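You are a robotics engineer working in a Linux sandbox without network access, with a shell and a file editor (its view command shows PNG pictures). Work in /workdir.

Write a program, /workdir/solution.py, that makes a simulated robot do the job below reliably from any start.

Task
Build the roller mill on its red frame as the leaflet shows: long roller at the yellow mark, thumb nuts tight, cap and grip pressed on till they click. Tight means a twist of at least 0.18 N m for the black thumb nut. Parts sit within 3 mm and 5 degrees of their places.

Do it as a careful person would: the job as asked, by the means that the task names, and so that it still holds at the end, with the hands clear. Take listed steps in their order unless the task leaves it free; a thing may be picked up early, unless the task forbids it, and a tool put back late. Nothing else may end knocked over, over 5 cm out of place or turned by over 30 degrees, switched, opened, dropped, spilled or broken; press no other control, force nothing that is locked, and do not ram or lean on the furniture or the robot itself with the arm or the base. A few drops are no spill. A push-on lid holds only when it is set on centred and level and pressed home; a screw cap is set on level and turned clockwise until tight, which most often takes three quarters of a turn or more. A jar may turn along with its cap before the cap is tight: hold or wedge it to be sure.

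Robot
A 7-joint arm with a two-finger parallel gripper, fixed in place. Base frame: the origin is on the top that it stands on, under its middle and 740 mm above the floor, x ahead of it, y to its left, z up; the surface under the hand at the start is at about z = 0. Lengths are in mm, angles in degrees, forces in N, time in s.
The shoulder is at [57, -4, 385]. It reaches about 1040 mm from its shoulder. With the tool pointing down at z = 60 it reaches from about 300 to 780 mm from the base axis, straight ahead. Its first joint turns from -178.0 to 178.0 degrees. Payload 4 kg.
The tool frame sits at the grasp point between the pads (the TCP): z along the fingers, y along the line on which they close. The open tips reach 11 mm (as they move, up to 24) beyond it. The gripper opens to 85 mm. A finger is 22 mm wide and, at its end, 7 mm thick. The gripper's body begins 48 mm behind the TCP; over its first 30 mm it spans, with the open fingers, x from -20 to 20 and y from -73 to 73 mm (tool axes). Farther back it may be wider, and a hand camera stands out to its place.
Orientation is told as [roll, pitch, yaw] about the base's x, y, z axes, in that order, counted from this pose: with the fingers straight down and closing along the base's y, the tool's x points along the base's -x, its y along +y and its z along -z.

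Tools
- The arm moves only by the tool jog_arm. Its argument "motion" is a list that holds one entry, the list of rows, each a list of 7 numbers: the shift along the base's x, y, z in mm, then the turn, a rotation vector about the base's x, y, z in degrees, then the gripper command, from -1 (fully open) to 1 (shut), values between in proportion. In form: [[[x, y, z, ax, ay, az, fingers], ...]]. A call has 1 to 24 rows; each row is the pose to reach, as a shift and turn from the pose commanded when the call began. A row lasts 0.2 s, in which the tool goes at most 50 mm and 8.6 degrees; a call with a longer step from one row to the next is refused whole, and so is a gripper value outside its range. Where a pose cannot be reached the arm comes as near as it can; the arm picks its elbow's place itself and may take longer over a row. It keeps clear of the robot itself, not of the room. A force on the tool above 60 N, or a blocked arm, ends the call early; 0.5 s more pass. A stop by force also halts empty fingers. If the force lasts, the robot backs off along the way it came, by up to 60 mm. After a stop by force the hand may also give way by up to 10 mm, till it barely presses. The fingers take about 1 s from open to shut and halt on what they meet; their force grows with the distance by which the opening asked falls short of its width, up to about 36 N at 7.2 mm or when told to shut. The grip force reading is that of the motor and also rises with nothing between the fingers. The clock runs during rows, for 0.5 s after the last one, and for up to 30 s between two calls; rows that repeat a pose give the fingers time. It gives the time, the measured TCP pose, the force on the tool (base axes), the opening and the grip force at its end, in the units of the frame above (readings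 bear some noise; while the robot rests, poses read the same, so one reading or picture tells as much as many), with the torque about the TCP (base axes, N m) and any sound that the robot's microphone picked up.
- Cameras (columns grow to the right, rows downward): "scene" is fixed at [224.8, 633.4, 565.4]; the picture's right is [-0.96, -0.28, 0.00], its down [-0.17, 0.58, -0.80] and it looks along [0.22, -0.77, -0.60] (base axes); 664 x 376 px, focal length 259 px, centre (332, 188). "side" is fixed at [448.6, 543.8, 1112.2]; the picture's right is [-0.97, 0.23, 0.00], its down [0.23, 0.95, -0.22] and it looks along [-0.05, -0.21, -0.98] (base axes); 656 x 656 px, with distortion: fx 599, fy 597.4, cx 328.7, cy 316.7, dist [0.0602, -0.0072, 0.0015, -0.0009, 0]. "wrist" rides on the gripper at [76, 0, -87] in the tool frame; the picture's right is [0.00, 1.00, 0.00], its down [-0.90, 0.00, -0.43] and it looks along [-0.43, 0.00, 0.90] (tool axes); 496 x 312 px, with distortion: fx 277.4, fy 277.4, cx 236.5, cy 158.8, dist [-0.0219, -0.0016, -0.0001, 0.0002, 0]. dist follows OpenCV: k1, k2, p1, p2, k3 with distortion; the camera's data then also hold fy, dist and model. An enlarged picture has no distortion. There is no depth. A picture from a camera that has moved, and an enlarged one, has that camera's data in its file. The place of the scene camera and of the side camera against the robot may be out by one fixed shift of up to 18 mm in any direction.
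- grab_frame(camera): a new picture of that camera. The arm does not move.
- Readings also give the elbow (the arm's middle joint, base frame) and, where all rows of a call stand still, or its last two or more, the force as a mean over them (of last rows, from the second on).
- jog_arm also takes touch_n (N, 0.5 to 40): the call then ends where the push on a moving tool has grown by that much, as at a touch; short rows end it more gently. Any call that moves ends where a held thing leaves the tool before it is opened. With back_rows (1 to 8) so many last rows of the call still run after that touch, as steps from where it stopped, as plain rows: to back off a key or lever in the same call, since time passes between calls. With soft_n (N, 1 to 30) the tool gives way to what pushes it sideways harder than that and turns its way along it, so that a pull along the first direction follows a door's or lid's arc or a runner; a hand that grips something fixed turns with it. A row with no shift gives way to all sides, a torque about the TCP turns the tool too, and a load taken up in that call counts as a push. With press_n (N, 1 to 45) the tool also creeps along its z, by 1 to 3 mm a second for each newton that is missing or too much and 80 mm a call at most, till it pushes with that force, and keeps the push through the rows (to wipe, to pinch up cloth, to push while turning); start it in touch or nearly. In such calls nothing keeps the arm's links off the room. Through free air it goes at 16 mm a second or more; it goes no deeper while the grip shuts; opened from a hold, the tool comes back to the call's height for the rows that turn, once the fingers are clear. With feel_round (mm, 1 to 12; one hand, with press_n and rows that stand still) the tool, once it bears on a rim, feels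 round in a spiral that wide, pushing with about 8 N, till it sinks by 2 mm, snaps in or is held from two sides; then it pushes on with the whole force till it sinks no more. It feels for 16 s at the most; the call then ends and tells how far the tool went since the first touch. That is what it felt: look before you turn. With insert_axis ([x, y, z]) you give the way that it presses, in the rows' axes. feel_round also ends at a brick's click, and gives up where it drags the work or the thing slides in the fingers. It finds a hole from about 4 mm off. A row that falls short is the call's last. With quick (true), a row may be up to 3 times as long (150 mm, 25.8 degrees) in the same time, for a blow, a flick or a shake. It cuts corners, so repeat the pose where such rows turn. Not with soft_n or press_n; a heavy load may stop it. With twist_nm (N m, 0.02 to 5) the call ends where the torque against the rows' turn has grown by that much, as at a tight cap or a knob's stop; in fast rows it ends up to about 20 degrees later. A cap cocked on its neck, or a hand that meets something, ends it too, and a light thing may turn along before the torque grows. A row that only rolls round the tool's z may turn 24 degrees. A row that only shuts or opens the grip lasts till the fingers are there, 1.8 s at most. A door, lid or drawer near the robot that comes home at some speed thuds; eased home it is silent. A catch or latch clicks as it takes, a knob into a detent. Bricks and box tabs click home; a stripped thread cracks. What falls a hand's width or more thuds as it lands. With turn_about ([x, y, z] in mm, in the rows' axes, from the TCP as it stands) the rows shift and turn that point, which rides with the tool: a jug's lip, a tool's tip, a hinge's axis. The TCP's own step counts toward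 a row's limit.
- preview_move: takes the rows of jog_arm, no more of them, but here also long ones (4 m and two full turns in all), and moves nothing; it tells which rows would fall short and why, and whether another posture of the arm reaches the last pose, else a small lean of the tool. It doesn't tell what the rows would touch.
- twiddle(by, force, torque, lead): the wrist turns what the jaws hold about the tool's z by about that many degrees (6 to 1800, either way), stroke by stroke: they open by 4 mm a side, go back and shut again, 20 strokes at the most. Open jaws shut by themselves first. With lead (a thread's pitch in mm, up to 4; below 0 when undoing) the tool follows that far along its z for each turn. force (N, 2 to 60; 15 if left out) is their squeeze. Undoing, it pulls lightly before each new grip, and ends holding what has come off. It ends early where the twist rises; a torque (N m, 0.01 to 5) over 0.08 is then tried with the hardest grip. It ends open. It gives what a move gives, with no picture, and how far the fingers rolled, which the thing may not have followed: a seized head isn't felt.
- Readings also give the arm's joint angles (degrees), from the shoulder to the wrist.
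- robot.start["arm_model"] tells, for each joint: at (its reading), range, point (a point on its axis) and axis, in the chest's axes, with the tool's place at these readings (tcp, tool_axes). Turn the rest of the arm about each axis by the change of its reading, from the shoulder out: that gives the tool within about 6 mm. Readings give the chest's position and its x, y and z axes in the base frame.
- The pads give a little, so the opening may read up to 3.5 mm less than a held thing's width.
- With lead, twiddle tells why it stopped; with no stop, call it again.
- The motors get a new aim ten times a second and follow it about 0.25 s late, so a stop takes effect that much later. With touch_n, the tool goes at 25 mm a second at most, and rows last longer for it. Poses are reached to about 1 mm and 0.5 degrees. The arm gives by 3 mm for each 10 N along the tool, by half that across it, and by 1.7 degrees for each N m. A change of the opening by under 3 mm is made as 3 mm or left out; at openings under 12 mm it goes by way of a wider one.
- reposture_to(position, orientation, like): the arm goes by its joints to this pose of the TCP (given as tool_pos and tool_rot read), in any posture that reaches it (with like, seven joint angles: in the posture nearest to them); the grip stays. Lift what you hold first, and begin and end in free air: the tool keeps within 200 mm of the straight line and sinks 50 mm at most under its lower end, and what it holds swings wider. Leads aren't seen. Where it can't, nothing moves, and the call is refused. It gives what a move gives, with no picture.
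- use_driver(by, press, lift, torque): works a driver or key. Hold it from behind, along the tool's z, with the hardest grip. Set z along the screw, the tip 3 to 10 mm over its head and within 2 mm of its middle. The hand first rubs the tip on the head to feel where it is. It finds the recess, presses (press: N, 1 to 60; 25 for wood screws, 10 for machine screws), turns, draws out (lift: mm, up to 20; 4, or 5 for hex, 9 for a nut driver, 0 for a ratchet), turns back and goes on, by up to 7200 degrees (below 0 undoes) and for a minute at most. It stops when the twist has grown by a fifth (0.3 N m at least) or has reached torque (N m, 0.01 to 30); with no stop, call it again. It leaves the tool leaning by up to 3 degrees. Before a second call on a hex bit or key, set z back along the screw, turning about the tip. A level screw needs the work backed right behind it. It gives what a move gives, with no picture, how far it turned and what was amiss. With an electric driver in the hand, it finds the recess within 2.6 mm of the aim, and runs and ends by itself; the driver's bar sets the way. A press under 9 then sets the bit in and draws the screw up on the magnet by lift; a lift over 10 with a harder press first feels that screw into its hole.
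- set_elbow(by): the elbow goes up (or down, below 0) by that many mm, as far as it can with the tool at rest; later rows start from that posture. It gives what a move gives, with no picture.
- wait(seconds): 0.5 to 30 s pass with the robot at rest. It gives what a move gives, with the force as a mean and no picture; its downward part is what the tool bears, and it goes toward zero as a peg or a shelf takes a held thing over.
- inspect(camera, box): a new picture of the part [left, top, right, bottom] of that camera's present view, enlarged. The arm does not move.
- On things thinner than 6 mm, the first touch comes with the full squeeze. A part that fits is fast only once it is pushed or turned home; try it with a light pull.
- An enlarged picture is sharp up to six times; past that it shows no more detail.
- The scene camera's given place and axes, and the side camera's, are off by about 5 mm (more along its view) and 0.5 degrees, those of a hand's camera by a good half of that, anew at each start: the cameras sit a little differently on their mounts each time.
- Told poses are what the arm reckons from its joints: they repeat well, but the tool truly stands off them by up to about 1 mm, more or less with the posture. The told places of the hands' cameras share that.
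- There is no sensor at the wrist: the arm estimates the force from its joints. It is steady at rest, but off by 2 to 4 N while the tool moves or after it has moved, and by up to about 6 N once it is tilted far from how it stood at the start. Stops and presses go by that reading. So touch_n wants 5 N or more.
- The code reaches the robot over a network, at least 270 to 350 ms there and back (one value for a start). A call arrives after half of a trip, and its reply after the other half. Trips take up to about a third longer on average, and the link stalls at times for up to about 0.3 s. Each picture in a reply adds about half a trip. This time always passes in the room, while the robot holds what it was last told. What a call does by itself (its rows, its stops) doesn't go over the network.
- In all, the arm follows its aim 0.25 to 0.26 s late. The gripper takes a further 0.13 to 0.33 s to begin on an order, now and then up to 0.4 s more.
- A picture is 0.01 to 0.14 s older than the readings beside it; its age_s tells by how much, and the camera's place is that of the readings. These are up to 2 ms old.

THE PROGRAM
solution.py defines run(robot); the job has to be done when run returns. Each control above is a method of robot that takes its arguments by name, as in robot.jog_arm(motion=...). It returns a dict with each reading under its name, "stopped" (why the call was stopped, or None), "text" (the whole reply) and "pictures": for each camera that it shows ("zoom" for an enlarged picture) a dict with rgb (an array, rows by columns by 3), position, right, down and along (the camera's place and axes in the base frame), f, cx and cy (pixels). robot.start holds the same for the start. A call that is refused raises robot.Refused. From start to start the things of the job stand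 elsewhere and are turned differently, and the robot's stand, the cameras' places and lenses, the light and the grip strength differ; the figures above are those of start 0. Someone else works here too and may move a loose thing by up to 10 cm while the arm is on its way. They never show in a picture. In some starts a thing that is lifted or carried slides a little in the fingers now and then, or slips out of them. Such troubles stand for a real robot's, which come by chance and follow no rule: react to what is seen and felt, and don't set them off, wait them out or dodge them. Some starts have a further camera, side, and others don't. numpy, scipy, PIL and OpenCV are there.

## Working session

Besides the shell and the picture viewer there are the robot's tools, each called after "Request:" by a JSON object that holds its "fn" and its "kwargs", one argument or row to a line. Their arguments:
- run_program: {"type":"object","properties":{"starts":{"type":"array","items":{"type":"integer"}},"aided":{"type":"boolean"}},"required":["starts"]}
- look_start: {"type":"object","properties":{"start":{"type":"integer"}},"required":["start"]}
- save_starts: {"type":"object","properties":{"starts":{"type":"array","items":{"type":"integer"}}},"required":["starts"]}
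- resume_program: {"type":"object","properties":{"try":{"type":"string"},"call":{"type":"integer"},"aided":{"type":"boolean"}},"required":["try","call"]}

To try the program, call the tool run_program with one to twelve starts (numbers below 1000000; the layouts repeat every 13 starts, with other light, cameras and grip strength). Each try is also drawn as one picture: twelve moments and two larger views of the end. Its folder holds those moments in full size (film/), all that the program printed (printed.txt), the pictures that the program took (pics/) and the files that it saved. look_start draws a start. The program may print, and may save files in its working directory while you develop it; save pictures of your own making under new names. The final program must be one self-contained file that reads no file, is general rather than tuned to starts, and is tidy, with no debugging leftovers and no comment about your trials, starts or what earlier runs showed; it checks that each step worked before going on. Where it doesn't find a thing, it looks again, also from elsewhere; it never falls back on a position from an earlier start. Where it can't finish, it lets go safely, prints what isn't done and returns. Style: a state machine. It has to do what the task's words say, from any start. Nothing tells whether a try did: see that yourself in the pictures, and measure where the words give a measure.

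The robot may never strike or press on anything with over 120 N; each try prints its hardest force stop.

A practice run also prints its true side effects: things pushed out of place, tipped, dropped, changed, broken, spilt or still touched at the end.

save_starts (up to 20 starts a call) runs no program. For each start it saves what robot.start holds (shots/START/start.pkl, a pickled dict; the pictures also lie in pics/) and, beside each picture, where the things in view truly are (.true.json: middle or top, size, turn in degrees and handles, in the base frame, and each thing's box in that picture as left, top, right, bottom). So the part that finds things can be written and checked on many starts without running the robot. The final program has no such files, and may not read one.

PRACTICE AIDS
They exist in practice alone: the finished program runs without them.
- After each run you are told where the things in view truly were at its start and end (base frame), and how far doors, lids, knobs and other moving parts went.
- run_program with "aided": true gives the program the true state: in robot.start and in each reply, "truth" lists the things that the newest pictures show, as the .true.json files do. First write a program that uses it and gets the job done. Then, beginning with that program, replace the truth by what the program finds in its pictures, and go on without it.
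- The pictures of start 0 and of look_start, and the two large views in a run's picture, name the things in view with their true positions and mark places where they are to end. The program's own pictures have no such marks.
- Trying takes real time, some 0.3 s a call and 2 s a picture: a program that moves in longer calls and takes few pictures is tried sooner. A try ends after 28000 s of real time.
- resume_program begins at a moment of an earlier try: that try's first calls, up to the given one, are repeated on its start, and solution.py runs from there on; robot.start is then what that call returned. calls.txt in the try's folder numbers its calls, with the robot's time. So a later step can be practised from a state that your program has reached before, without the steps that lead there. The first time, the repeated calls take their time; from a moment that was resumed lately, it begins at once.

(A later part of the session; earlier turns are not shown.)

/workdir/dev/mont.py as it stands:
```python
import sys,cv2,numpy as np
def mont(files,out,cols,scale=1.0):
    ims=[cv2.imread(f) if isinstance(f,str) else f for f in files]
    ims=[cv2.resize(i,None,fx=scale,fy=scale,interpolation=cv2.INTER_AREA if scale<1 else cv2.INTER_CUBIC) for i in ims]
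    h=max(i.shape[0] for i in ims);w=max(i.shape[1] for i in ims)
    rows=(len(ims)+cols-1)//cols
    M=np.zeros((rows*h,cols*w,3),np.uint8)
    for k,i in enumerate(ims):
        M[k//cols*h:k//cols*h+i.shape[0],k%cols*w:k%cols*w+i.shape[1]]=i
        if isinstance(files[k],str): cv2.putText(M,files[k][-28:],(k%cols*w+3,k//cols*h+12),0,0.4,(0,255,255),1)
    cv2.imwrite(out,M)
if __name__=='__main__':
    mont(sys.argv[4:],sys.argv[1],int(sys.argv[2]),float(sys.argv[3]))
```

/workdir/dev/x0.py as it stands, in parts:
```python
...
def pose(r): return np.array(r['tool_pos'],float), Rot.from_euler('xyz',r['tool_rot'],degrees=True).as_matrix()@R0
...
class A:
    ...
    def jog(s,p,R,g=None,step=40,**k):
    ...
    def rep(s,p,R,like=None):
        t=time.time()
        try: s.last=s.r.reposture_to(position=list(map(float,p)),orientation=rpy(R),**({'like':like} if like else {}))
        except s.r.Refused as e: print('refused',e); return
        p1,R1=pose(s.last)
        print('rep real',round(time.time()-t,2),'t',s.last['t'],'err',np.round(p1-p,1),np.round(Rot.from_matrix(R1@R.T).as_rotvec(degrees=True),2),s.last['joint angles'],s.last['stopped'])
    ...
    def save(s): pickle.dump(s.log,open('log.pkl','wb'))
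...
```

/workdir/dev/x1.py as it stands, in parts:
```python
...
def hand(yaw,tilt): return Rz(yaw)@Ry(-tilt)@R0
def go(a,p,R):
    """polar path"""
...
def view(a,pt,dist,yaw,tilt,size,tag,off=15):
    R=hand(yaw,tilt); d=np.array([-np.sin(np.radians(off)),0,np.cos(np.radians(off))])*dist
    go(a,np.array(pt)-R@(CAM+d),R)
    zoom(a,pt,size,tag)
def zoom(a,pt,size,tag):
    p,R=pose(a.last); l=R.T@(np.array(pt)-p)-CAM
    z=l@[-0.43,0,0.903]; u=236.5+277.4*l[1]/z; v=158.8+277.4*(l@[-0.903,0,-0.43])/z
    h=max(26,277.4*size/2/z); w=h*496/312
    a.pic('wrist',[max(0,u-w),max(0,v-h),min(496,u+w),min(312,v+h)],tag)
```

```bash
cd /workdir; cat runs/009_start8/printed.txt | grep -v ^jog; python3 dev/mont.py view/a.png 3 1.3 $(ls runs/009_start8/pics/*.png | grep -v /000_)
```

```text
rep real 1.54 t 10.2 err [ 0.2  0.3 -0.4] [0.17 0.1  0.2 ] [33.2, 17.9, -1.7, 82.4, 0.3, 79.7, -4.8] None
go 21 t 16.7 j7 -50 err [ 90.7 118.4 -28.6] [ -4.34   0.11 -14.56] [110.5, -10.7, 12.8, 104.2, 7.9, 83.0, -43.0] [92.1, -70.0, 799.0] None
pic stand 0.31
pic full 0.28
pic raw 0.32
go 11 t 20.9 j7 -34 err [-104.8   -6.6   66.8] [ 0.42 -2.6  13.88] [93.2, 7.3, 27.7, 107.1, -1.6, 64.8, -31.3] [62.8, 57.1, 802.1] None
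go 6 t 23.9 j7 -71 err [-1.3 -0.3  0.6] [0.  0.  0.2] [77.6, 36.6, 10.0, 110.4, -10.6, 33.9, -60.5] [119.1, 245.1, 722.0] None
pic fing -1 0.36
pic fing 0 0.29
pic fing 0.5 0.26
pic fing 1 0.33
pic fl 0.3
pic fr 0.3
```

View /workdir/view/a.png

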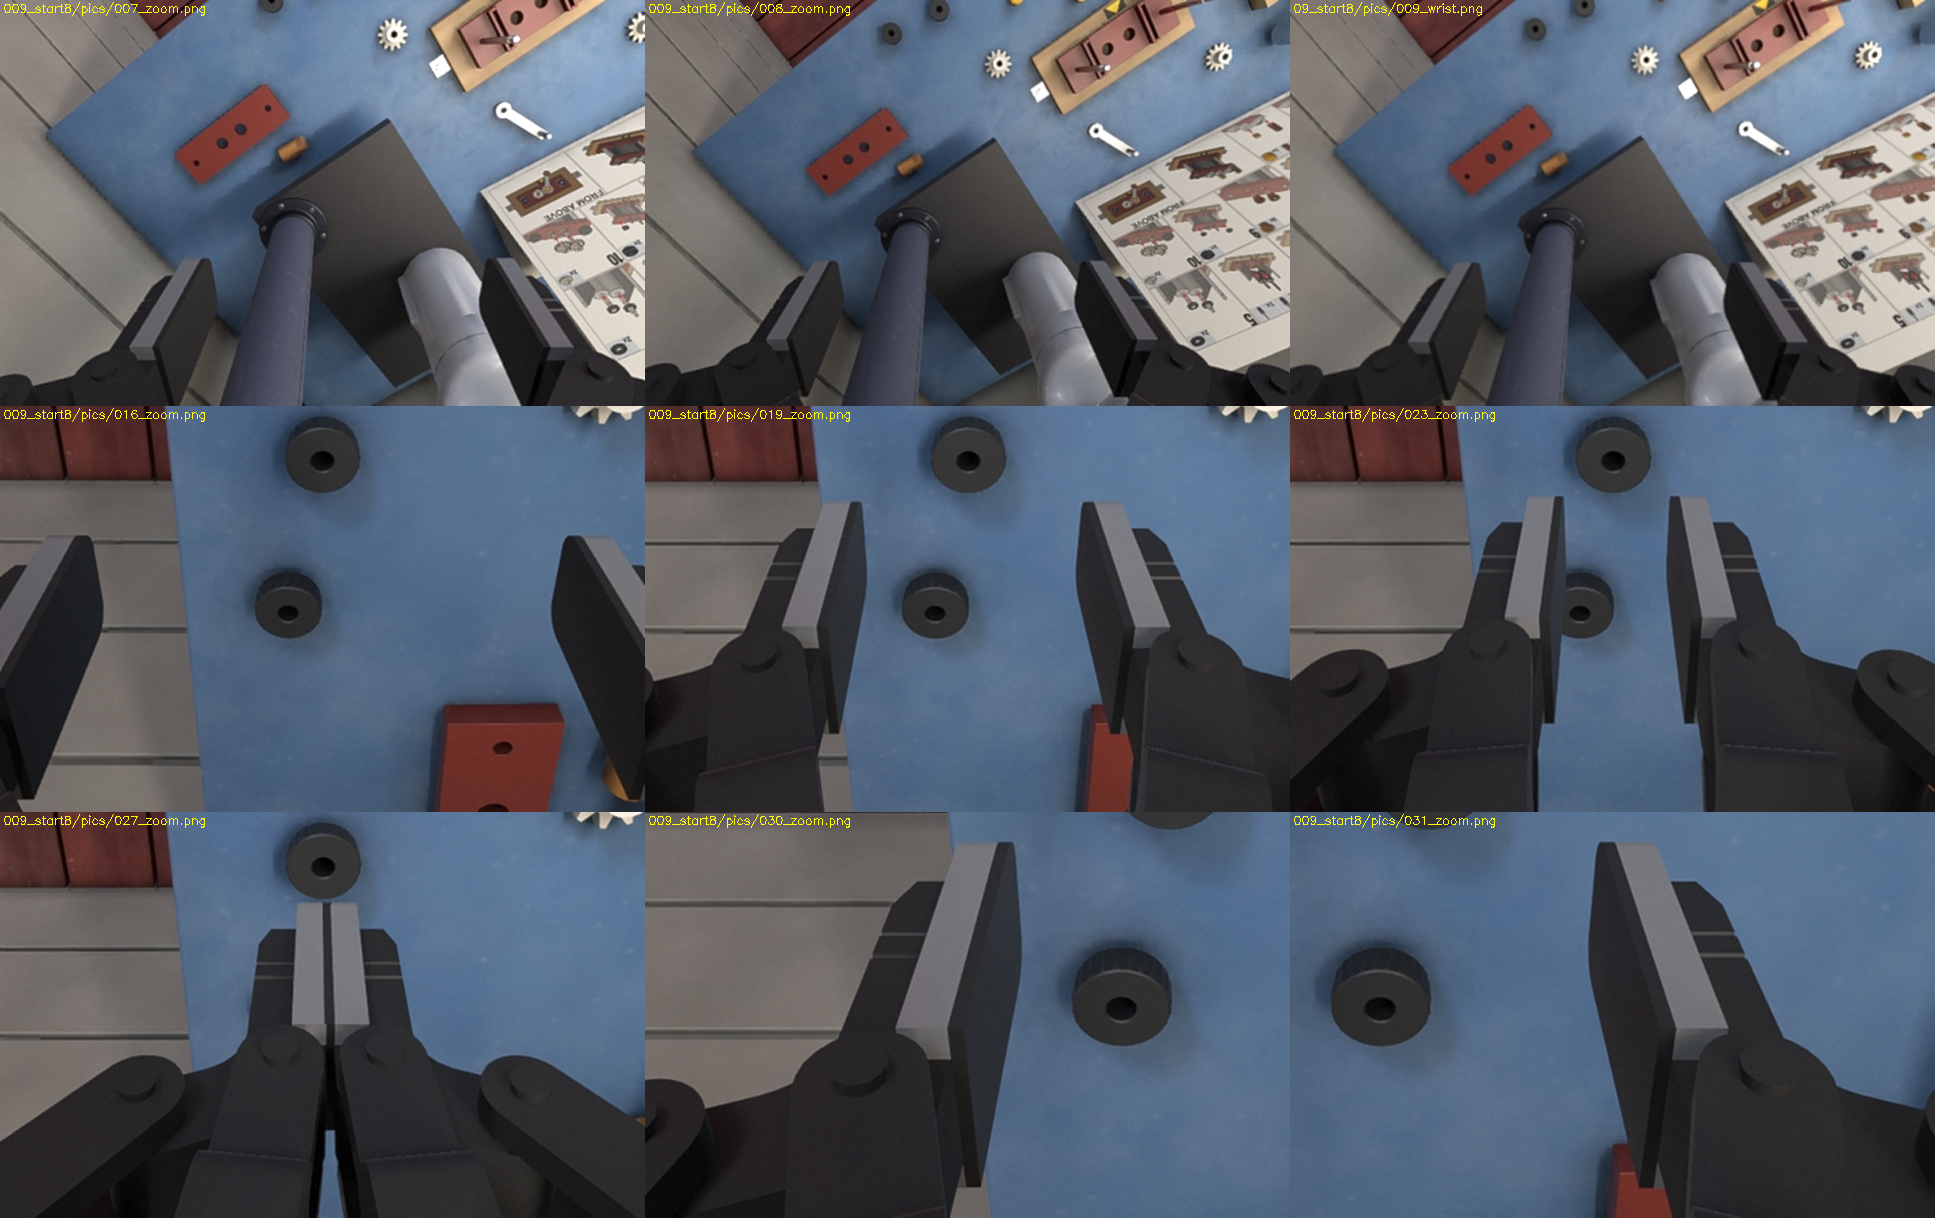

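```bash
cd /workdir; cat dev/x0.py dev/x1.py > solution.py; cat >> solution.py <<'E'
def back(c,u,v,z):
    d=c['along']+c['right']*(u-c['cx'])/c['f']+c['down']*(v-c['cy'])/c['f']
    return c['position']+d*(z-c['position'][2])/d[2]
def run(robot):
    a=A(robot); c=robot.start['pictures']['side']
    p,R=pose(a.last); a.jog(p+[0,0,60],R)
    a.rep([420,250,420],hand(210,0),like=[35,15,0,80,0,80,0])
    fr=back(c,362,281,30); print(fr)
    T={'cap':back(c,452,295,8),'nut':back(c,510,268,8),'gear':[187,291,10],'bush':[330,303,9],'crank':[278,88,12]}
    for yaw in (100,160,220,280,330):
        view(a,fr+[0,0,20],420,yaw,0,230,'frame')
        for dx in (-66,0,66): zoom(a,fr+[dx,0,0],75,'framez')
        for dx in (-66,66): zoom(a,fr+[dx,0,90],75,'rodz')
    for k in ('bush','cap','nut','gear'):
        view(a,T[k],230,230,0,45,k,off=10); view(a,T[k],230,230,35,45,k,off=25); view(a,T[k],230,290,0,45,k,off=30)
    view(a,T['crank'],300,200,0,100,'crank',off=15); view(a,T['crank'],300,250,0,100,'crank',off=30)
    zoom(a,[264,117,10],40,'crankz');zoom(a,[292,60,20],40,'crankz')
    go(a,[350,250,300],hand(210,0))
    for yaw,tilt in ((230,0),(230,30),(140,0)):
        view(a,[585,92,80],330,yaw,tilt,150,'rollers',off=20)
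        for q in ([618,95,120],[618,95,70],[618,95,15],[553,90,105]): zoom(a,q,50,'rollz')
    for yaw,tilt in ((200,0),(260,0),(60,10)):
        view(a,[630,245,28],400,yaw,tilt,250,'tray',off=20)
        for q in ([671,244,39],[726,246,102],[678,185,100],[678,185,35],[570,185,28],[570,270,28]): zoom(a,q,50,'trayz')
    go(a,[350,250,300],hand(210,0))
    g=back(c,476,177,10); print(g)
    go(a,[200,350,300],hand(230,0))
    view(a,g,330,260,-10,50,'grip',off=25); zoom(a,[-72,307,12],130,'plate')
    view(a,[-72,307,12],300,300,0,130,'plate',off=10); zoom(a,g,50,'grip');  zoom(a,[-72,307,12],50,'platez'); zoom(a,[-6,307,12],50,'platez')
    a.save()
E

```

```text
(no output)
```

Request:
{"fn": "run_program", "kwargs": {
  "starts": [8]
}}

```text
start 8: the program ran to its end; ended at 162 s after 122 calls; force stops 0; side effects: none; picture: runs/010_start8/film.png
truly, at the start (base frame, mm): bronze bush middle [330.0, 303.0, 9.0], turned -8.0 degrees; bronze bush middle [424.0, 333.0, 9.0], turned -113.0 degrees; long drive roller middle [618.0, 95.0, 69.0], turned -173.0 degrees; roller washer middle [669.0, 299.0, 39.0], turned -178.0 degrees; spacer tube middle [724.0, 301.0, 65.0], turned -178.0 degrees; cheek panel middle [728.0, 186.0, 65.0], turned -178.0 degrees; roller gear middle [468.0, 109.0, 10.0], turned 57.0 degrees; bronze bush middle [796.0, 338.0, 9.0], turned 12.0 degrees; bronze bush middle [640.0, 381.0, 9.0], turned 89.0 degrees; short idler roller middle [553.0, 90.0, 60.0], turned 94.0 degrees; roller washer middle [671.0, 244.0, 39.0], turned -178.0 degrees; spacer tube middle [726.0, 246.0, 65.0], turned -178.0 degrees; cheek panel middle [678.0, 185.0, 65.0], turned -178.0 degrees; roller gear middle [187.0, 291.0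, 10.0], turned 146.0 degrees; bearing plate middle [-72.0, 307.0, 6.0], turned 1.0 degrees; crank arm middle [278.0, 88.0, 18.0], turned -64.0 degrees
truly, at the end (base frame, mm): bronze bush middle [330.0, 303.0, 9.0], turned -8.0 degrees; bronze bush middle [424.0, 333.0, 9.0], turned -113.0 degrees; long drive roller middle [618.0, 95.0, 69.0], turned -173.0 degrees; roller washer middle [669.0, 299.0, 39.0], turned -178.0 degrees; spacer tube middle [724.0, 301.0, 65.0], turned -178.0 degrees; cheek panel middle [728.0, 186.0, 65.0], turned -178.0 degrees; roller gear middle [468.0, 109.0, 10.0], turned 57.0 degrees; bronze bush middle [796.0, 338.0, 9.0], turned 12.0 degrees; bronze bush middle [640.0, 381.0, 9.0], turned 89.0 degrees; short idler roller middle [553.0, 90.0, 60.0], turned 94.0 degrees; roller washer middle [671.0, 244.0, 39.0], turned -178.0 degrees; spacer tube middle [726.0, 246.0, 65.0], turned -178.0 degrees; cheek panel middle [678.0, 185.0, 65.0], turned -178.0 degrees; roller gear middle [187.0, 291.0, 10.0], turned 146.0 degrees; bearing plate middle [-72.0, 307.0, 6.0], turned 1.0 degrees; crank arm middle [278.0, 88.0, 18.0], turned -64.0 degrees
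0.3] [63.7, 35.9, -9.7, 125.1, 16.6, 20.2, 23.1] [174.1, 218.1, 725.8] None
pic gear 0.28
go 17 t 91.6 j7 -2 err [-0.2  0.2 -0.2] [ 0.13 -0.06 -0.2 ] [29.2, 11.0, 8.8, 139.6, -3.7, 29.5, 2.6] [134.1, 35.2, 797.9] None
pic crank 0.39
go 8 t 94.9 j7 37 err [ 0.3 -0.2 -0.1] [-0.13 -0.06  0.  ] [28.6, 21.5, -5.3, 132.7, 4.8, 26.0, 32.1] [198.1, 68.8, 776.0] None
pic crank 0.28
pic crankz 0.3
pic crankz 0.28
go 6 t 98.9 j7 -11 err [-0.1  0.3  0.5] [ 0.  0. -0.] [44.1, 16.9, 4.5, 107.4, -1.6, 55.7, -8.9] [152.0, 81.8, 787.0] None
go 11 t 102.2 j7 38 err [ 0.9 -0.6 -0.3] [0. 0. 0.] [14.1, 38.9, 3.7, 69.7, -2.5, 71.5, 39.6] [317.9, 59.2, 712.1] None
pic rollers 0.28
pic rollz 0.29
pic rollz 0.28
pic rollz 0.27
pic rollz 0.31
go 5 t 107.3 j7 32 err [-21.7 -28.8  15.2] [ 7.92 -5.81 -0.2 ] [21.0, 73.7, 8.5, 5.4, 2.4, 118.5, 33.4] [439.1, 140.0, 501.8] None
pic rollers 0.27
pic rollz 0.27
pic rollz 0.27
pic rollz 0.26
pic rollz 0.26
go 15 t 114.5 j7 -47 err [-0.4  0.2  0.4] [-0.27 -0.17  0.1 ] [19.5, 39.0, 23.5, 71.8, -15.1, 72.1, -36.0] [313.1, 84.1, 710.0] None
pic rollers 0.28
pic rollz 0.29
pic rollz 0.28
pic rollz 0.3
pic rollz 0.26
go 10 t 120.5 j7 -3 err [-0.   0.3 -0.4] [-0.13  0.06 -0.1 ] [24.6, 61.4, 10.0, 21.3, -8.7, 97.6, -1.0] [399.1, 148.8, 584.9] None
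pic tray 0.26
pic trayz 0.27
pic trayz 0.26
pic trayz 0.25
pic trayz 0.31
pic trayz 0.25
pic trayz 0.25
go 9 t 127.5 j7 52 err [0.  0.2 0.4] [-0.28  0.15  0.1 ] [28.0, 54.5, 1.0, 35.9, -0.7, 89.8, 52.7] [365.1, 156.0, 628.9] None
pic tray 0.28
pic trayz 0.27
pic trayz 0.25
pic trayz 0.25
pic trayz 0.28
pic trayz 0.24
pic trayz 0.25
go 28 t 139.0 j7 -136 err [0.  0.  0.1] [-0.4   0.12 -0.12] [37.9, 35.6, 43.3, 86.0, -35.3, 65.4, -106.8] [260.1, 147.1, 725.2] None
pic tray 0.38
pic trayz 0.28
pic trayz 0.26
pic trayz 0.26
pic trayz 0.27
pic trayz 0.26
pic trayz 0.25
go 23 t 149.9 j7 -11 err [ 0.2 -0.6  0. ] [-0.31 -0.06  0.3 ] [48.3, 17.0, 9.7, 107.5, -3.1, 55.8, -7.0] [147.0, 88.9, 786.9] None
[-18.60387215 245.88813938  10.        ]
go 6 t 152.2 j7 -18 err [-1.1  0.4  0.1] [ 0.28  0.02 -0.1 ] [68.5, 16.2, 0.6, 108.6, -0.3, 55.0, -17.9] [108.1, 107.0, 789.0] None
go 9 t 154.9 j7 -25 err [18.6 15.   8.1] [-1.37  0.28 -3.3 ] [94.2, 9.8, -12.2, 135.0, 13.3, 28.5, -40.7] [60.0, 70.9, 799.8] None
pic grip 0.3
pic plate 0.28
go 8 t 159.2 j7 7 err [ 0.  -0.4 -0.8] [-0.14  0.04 -0.2 ] [80.8, 23.3, -40.6, 125.8, 24.1, 38.7, -18.5] [93.1, 158.9, 773.0] None
pic plate 0.29
pic grip 0.29
pic platez 0.28
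pic platez 0.3
```

```bash
cd /workdir; cat runs/010_start8/printed.txt | grep -v ^pic | cut -c1-190; cat > dev/show.py <<'E'
import sys,pickle,cv2
sys.path.insert(0,'/workdir/dev')
from mont import mont
L=pickle.load(open(sys.argv[1],'rb'))
idx=eval(sys.argv[2]); ims=[]
for i in idx:
    im=L[i]['pic']['rgb'][...,::-1].copy(); cv2.putText(im,f"{i} {L[i]['tag']}",(3,14),0,0.5,(0,255,255),1); ims.append(im)
mont(ims,'/workdir/view/a.png',int(sys.argv[3]),float(sys.argv[4]))
E
python3 dev/show.py runs/010_start8/log.pkl "list(range(0,6))+list(range(30,46))" 4 1
```

```text
jog 2 rows real 0.3 t 1.4 err [ 0.5 -0.3  0. ] [-0.  -0.1  0. ] [24.2, 28.7, 50.0, 66.8, -21.6, 93.4, -159.5] [-0.2, -0.6, -0.1] 85.0 None
rep real 1.52 t 10.2 err [ 0.2  0.3 -0.4] [0.17 0.1  0.2 ] [33.2, 17.9, -1.7, 82.4, 0.3, 79.7, -4.8] None
[328.7209356  236.43966145  30.        ]
go 14 t 14.1 j7 -117 err [-0.6 -0.8  0. ] [-0.02  0.1  -0.2 ] [46.0, 7.0, 10.9, 106.3, -1.5, 66.9, -114.8] [101.0, 34.1, 802.1] None
go 8 t 20.5 j7 -57 err [0.2 0.2 0.4] [-0.06  0.13  0.  ] [42.3, 11.5, 6.9, 100.7, -1.6, 68.0, -55.0] [126.0, 53.1, 797.0] None
go 8 t 26.9 j7 -1 err [0.2 0.  0.4] [-0.14  0.01  0.  ] [38.1, 13.7, -3.7, 97.8, 1.0, 68.6, -2.1] [141.8, 57.0, 794.0] None
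go 8 t 33.5 j7 54 err [ 0.1 -0.1 -0.4] [ 0.26  0.25 -0.1 ] [33.1, 12.4, -14.7, 100.2, 3.0, 67.8, 51.3] [137.1, 44.0, 796.0] None
go 7 t 39.5 j7 104 err [0.3 0.2 0. ] [ 0.22 -0.01  0.1 ] [26.7, 9.3, -22.5, 104.4, 3.7, 66.9, 99.7] [120.9, 23.9, 800.0] None
go 13 t 47.0 j7 2 err [-0.   0.   0.1] [-0.15  0.13 -0.1 ] [50.0, 32.8, 2.8, 120.3, -3.3, 27.1, 5.3] [211.2, 171.0, 737.9] None
go 5 t 49.9 j7 1 err [-0.3  0.5  0.2] [-0.  -0.   0.2] [50.4, 72.3, 4.1, 48.8, -2.7, 94.0, 3.0] [320.1, 306.2, 512.0] None
go 13 t 54.3 j7 57 err [-0.6 -0.3  0.3] [0.03 0.22 0.  ] [45.4, 41.1, -10.6, 110.2, 13.6, 30.0, 44.8] [258.0, 192.1, 702.9] None
go 9 t 57.7 j7 -13 err [ 0.1  0.1 -0.7] [-0.23  0.19 -0.1 ] [66.6, 33.0, 5.8, 120.6, -7.0, 27.1, -5.6] [155.8, 209.1, 737.0] None
go 5 t 60.6 j7 -9 err [ 0.1 -0.7 -0.4] [ 0.18 -0.26  0.06] [57.1, 71.3, 0.9, 51.5, -4.5, 91.7, -5.3] [281.0, 332.1, 520.0] None
go 13 t 64.8 j7 45 err [-0.7  0.6  0.4] [-0.22  0.03  0.2 ] [57.3, 41.8, -11.9, 109.0, 15.6, 31.0, 30.5] [216.1, 232.2, 698.9] None
go 10 t 68.5 j7 -30 err [1.  0.3 0.6] [ 0.28  0.02 -0.1 ] [83.4, 33.3, 4.7, 119.2, -5.8, 27.4, -24.4] [92.1, 229.0, 736.0] None
go 6 t 71.5 j7 -23 err [ 0.2 -0.6 -1. ] [-0.28  0.13  0.16] [66.7, 70.6, -0.4, 53.9, -9.2, 89.6, -13.9] [221.9, 361.8, 524.9] None
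go 13 t 75.9 j7 30 err [-0.5  0.4  0.5] [ 0.15  0.16 -0.2 ] [74.4, 42.2, -8.7, 107.0, 10.9, 31.5, 19.7] [141.0, 270.1, 697.1] None
go 9 t 79.4 j7 -18 err [ 0.1 -0.7  0.5] [ 0.14  0.01 -0.2 ] [71.7, 26.8, 4.6, 136.3, -7.2, 17.0, -10.9] [124.9, 179.1, 760.0] None
go 5 t 82.3 j7 -13 err [ 0.5 -0.2 -0.4] [-0.26  0.    0.22] [59.3, 61.5, 0.8, 77.2, -5.6, 76.3, -5.5] [253.0, 314.9, 586.0] None
go 13 t 86.6 j7 39 err [-0.6  0.9  0. ] [0.  0.  0.3] [63.7, 35.9, -9.7, 125.1, 16.6, 20.2, 23.1] [174.1, 218.1, 725.8] None
go 17 t 91.6 j7 -2 err [-0.2  0.2 -0.2] [ 0.13 -0.06 -0.2 ] [29.2, 11.0, 8.8, 139.6, -3.7, 29.5, 2.6] [134.1, 35.2, 797.9] None
go 8 t 94.9 j7 37 err [ 0.3 -0.2 -0.1] [-0.13 -0.06  0.  ] [28.6, 21.5, -5.3, 132.7, 4.8, 26.0, 32.1] [198.1, 68.8, 776.0] None
go 6 t 98.9 j7 -11 err [-0.1  0.3  0.5] [ 0.  0. -0.] [44.1, 16.9, 4.5, 107.4, -1.6, 55.7, -8.9] [152.0, 81.8, 787.0] None
go 11 t 102.2 j7 38 err [ 0.9 -0.6 -0.3] [0. 0. 0.] [14.1, 38.9, 3.7, 69.7, -2.5, 71.5, 39.6] [317.9, 59.2, 712.1] None
go 5 t 107.3 j7 32 err [-21.7 -28.8  15.2] [ 7.92 -5.81 -0.2 ] [21.0, 73.7, 8.5, 5.4, 2.4, 118.5, 33.4] [439.1, 140.0, 501.8] None
go 15 t 114.5 j7 -47 err [-0.4  0.2  0.4] [-0.27 -0.17  0.1 ] [19.5, 39.0, 23.5, 71.8, -15.1, 72.1, -36.0] [313.1, 84.1, 710.0] None
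go 10 t 120.5 j7 -3 err [-0.   0.3 -0.4] [-0.13  0.06 -0.1 ] [24.6, 61.4, 10.0, 21.3, -8.7, 97.6, -1.0] [399.1, 148.8, 584.9] None
go 9 t 127.5 j7 52 err [0.  0.2 0.4] [-0.28  0.15  0.1 ] [28.0, 54.5, 1.0, 35.9, -0.7, 89.8, 52.7] [365.1, 156.0, 628.9] None
go 28 t 139.0 j7 -136 err [0.  0.  0.1] [-0.4   0.12 -0.12] [37.9, 35.6, 43.3, 86.0, -35.3, 65.4, -106.8] [260.1, 147.1, 725.2] None
go 23 t 149.9 j7 -11 err [ 0.2 -0.6  0. ] [-0.31 -0.06  0.3 ] [48.3, 17.0, 9.7, 107.5, -3.1, 55.8, -7.0] [147.0, 88.9, 786.9] None
[-18.60387215 245.88813938  10.        ]
go 6 t 152.2 j7 -18 err [-1.1  0.4  0.1] [ 0.28  0.02 -0.1 ] [68.5, 16.2, 0.6, 108.6, -0.3, 55.0, -17.9] [108.1, 107.0, 789.0] None
go 9 t 154.9 j7 -25 err [18.6 15.   8.1] [-1.37  0.28 -3.3 ] [94.2, 9.8, -12.2, 135.0, 13.3, 28.5, -40.7] [60.0, 70.9, 799.8] None
go 8 t 159.2 j7 7 err [ 0.  -0.4 -0.8] [-0.14  0.04 -0.2 ] [80.8, 23.3, -40.6, 125.8, 24.1, 38.7, -18.5] [93.1, 158.9, 773.0] None
```

View /workdir/view/a.png

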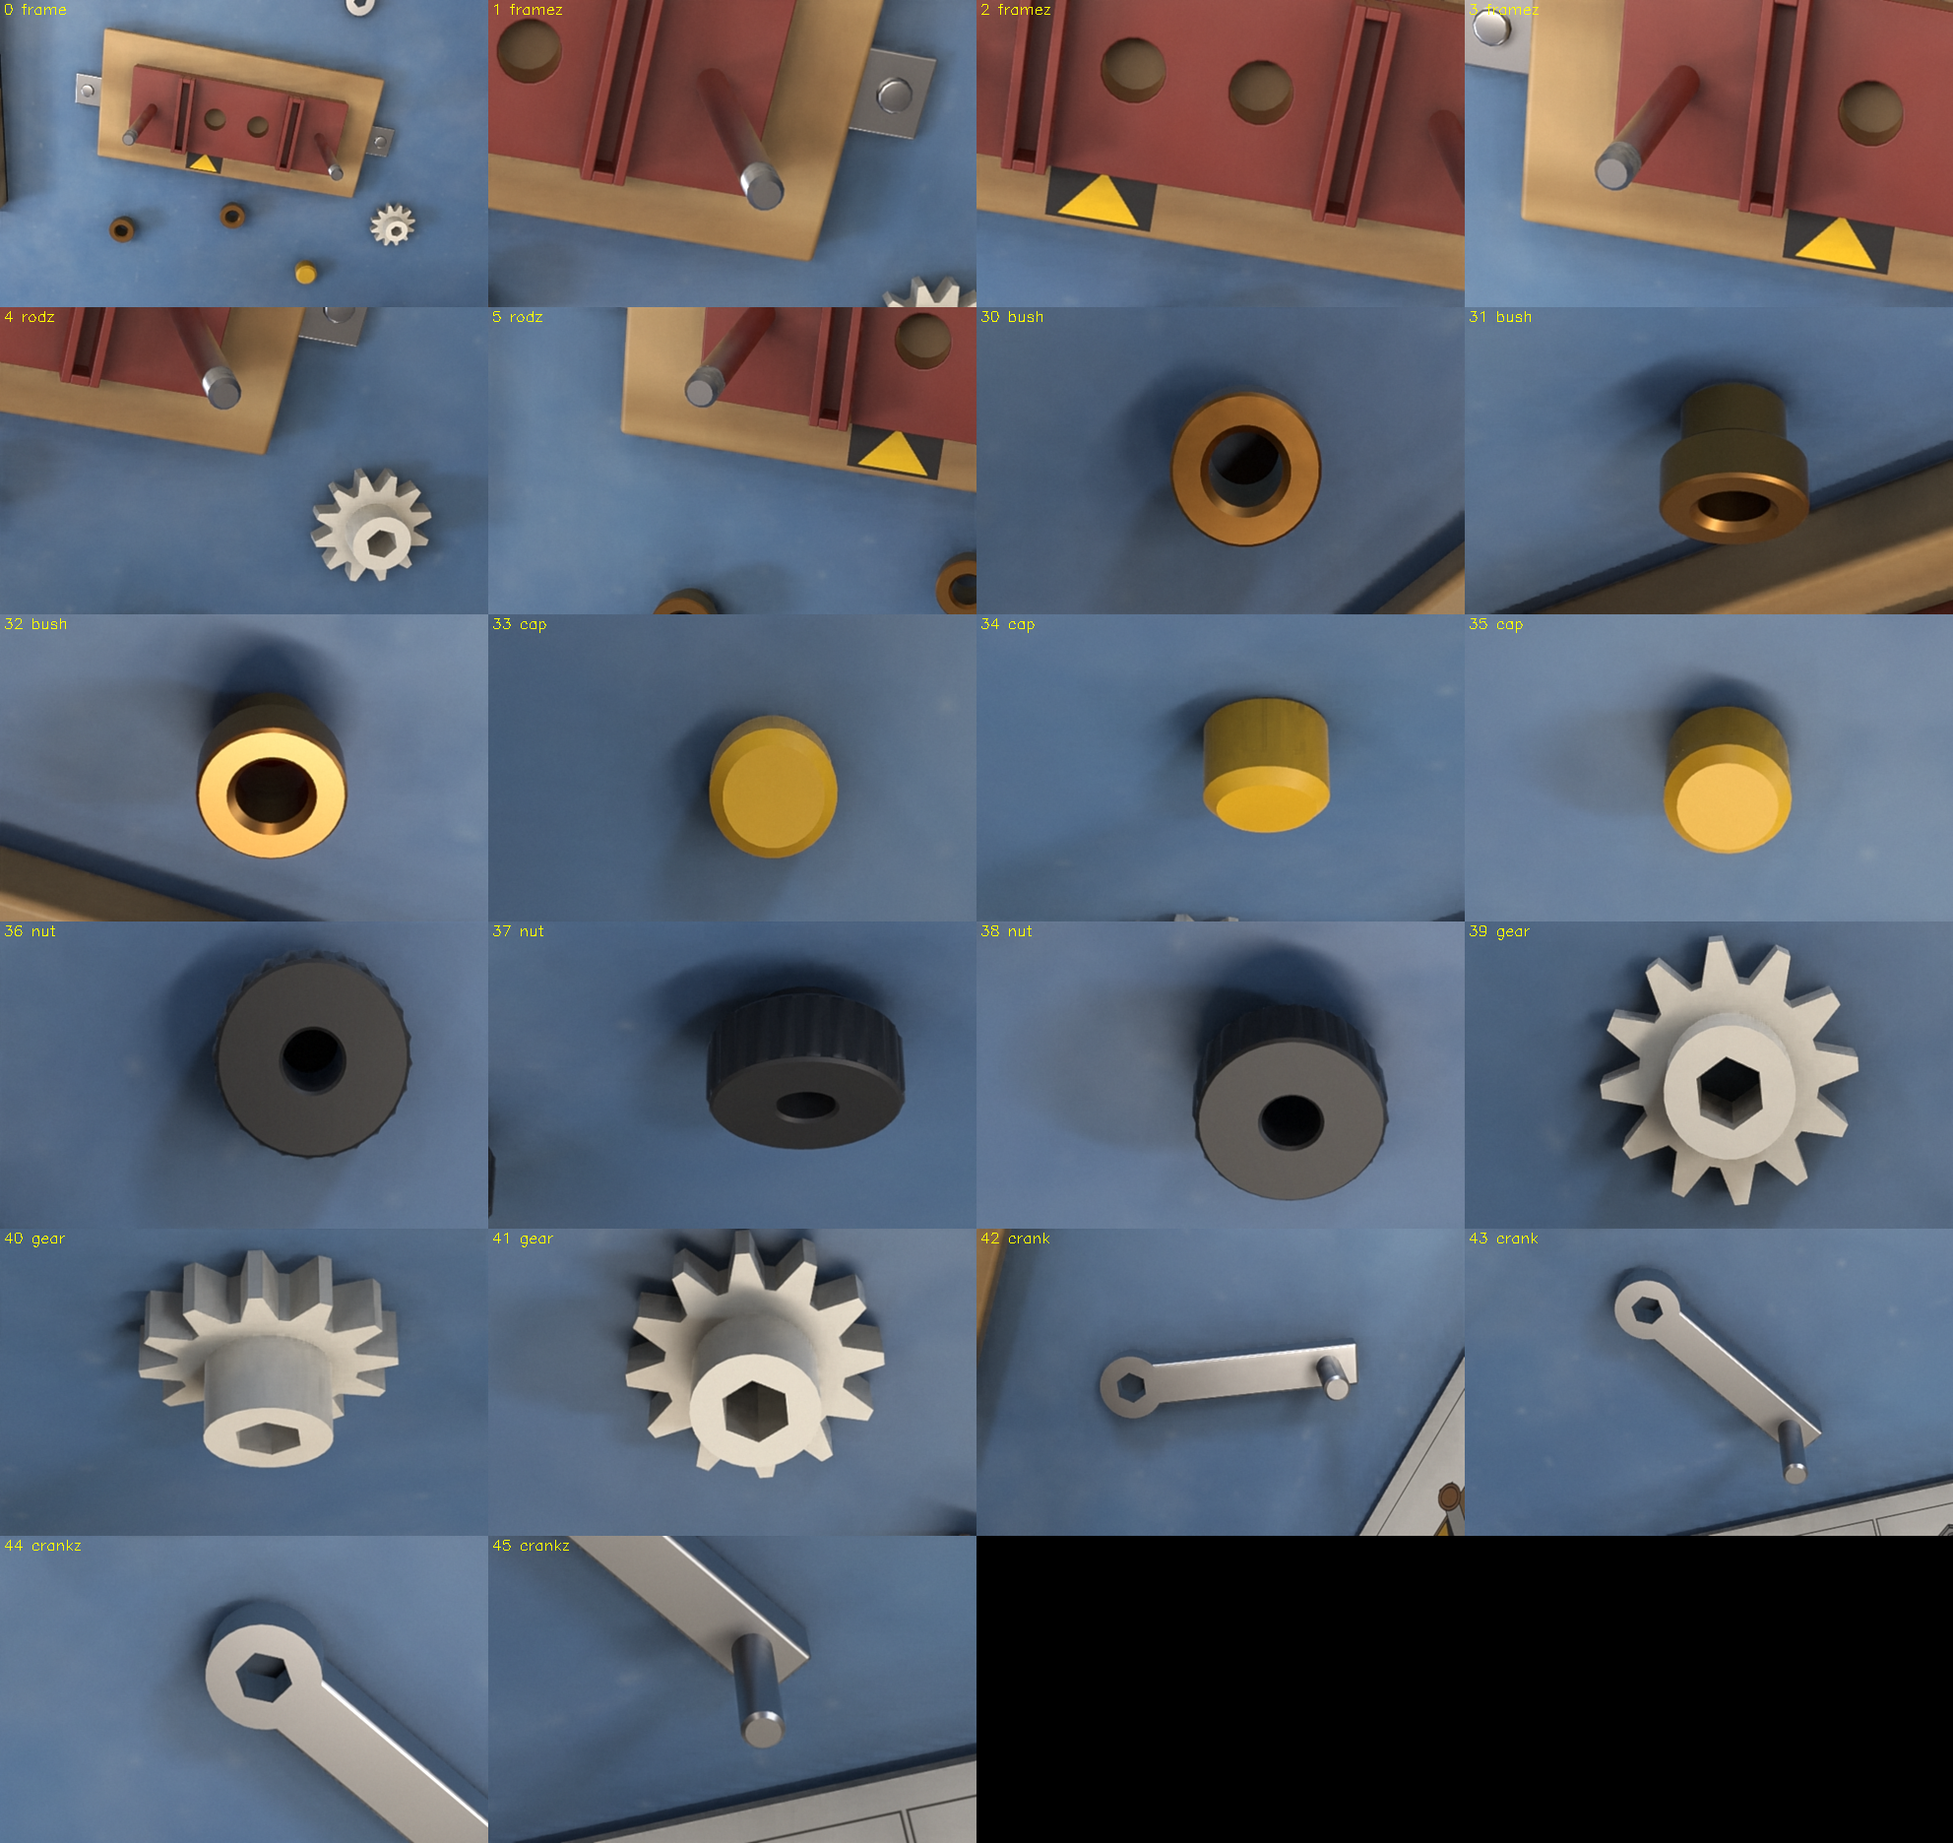

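```bash
cd /workdir; python3 dev/show.py runs/010_start8/log.pkl "[46,47,50,51,52,53,54,55,61,62,63,64,65,68,82,83,84,85,86,87]" 4 1
```

```text
(no output)
```

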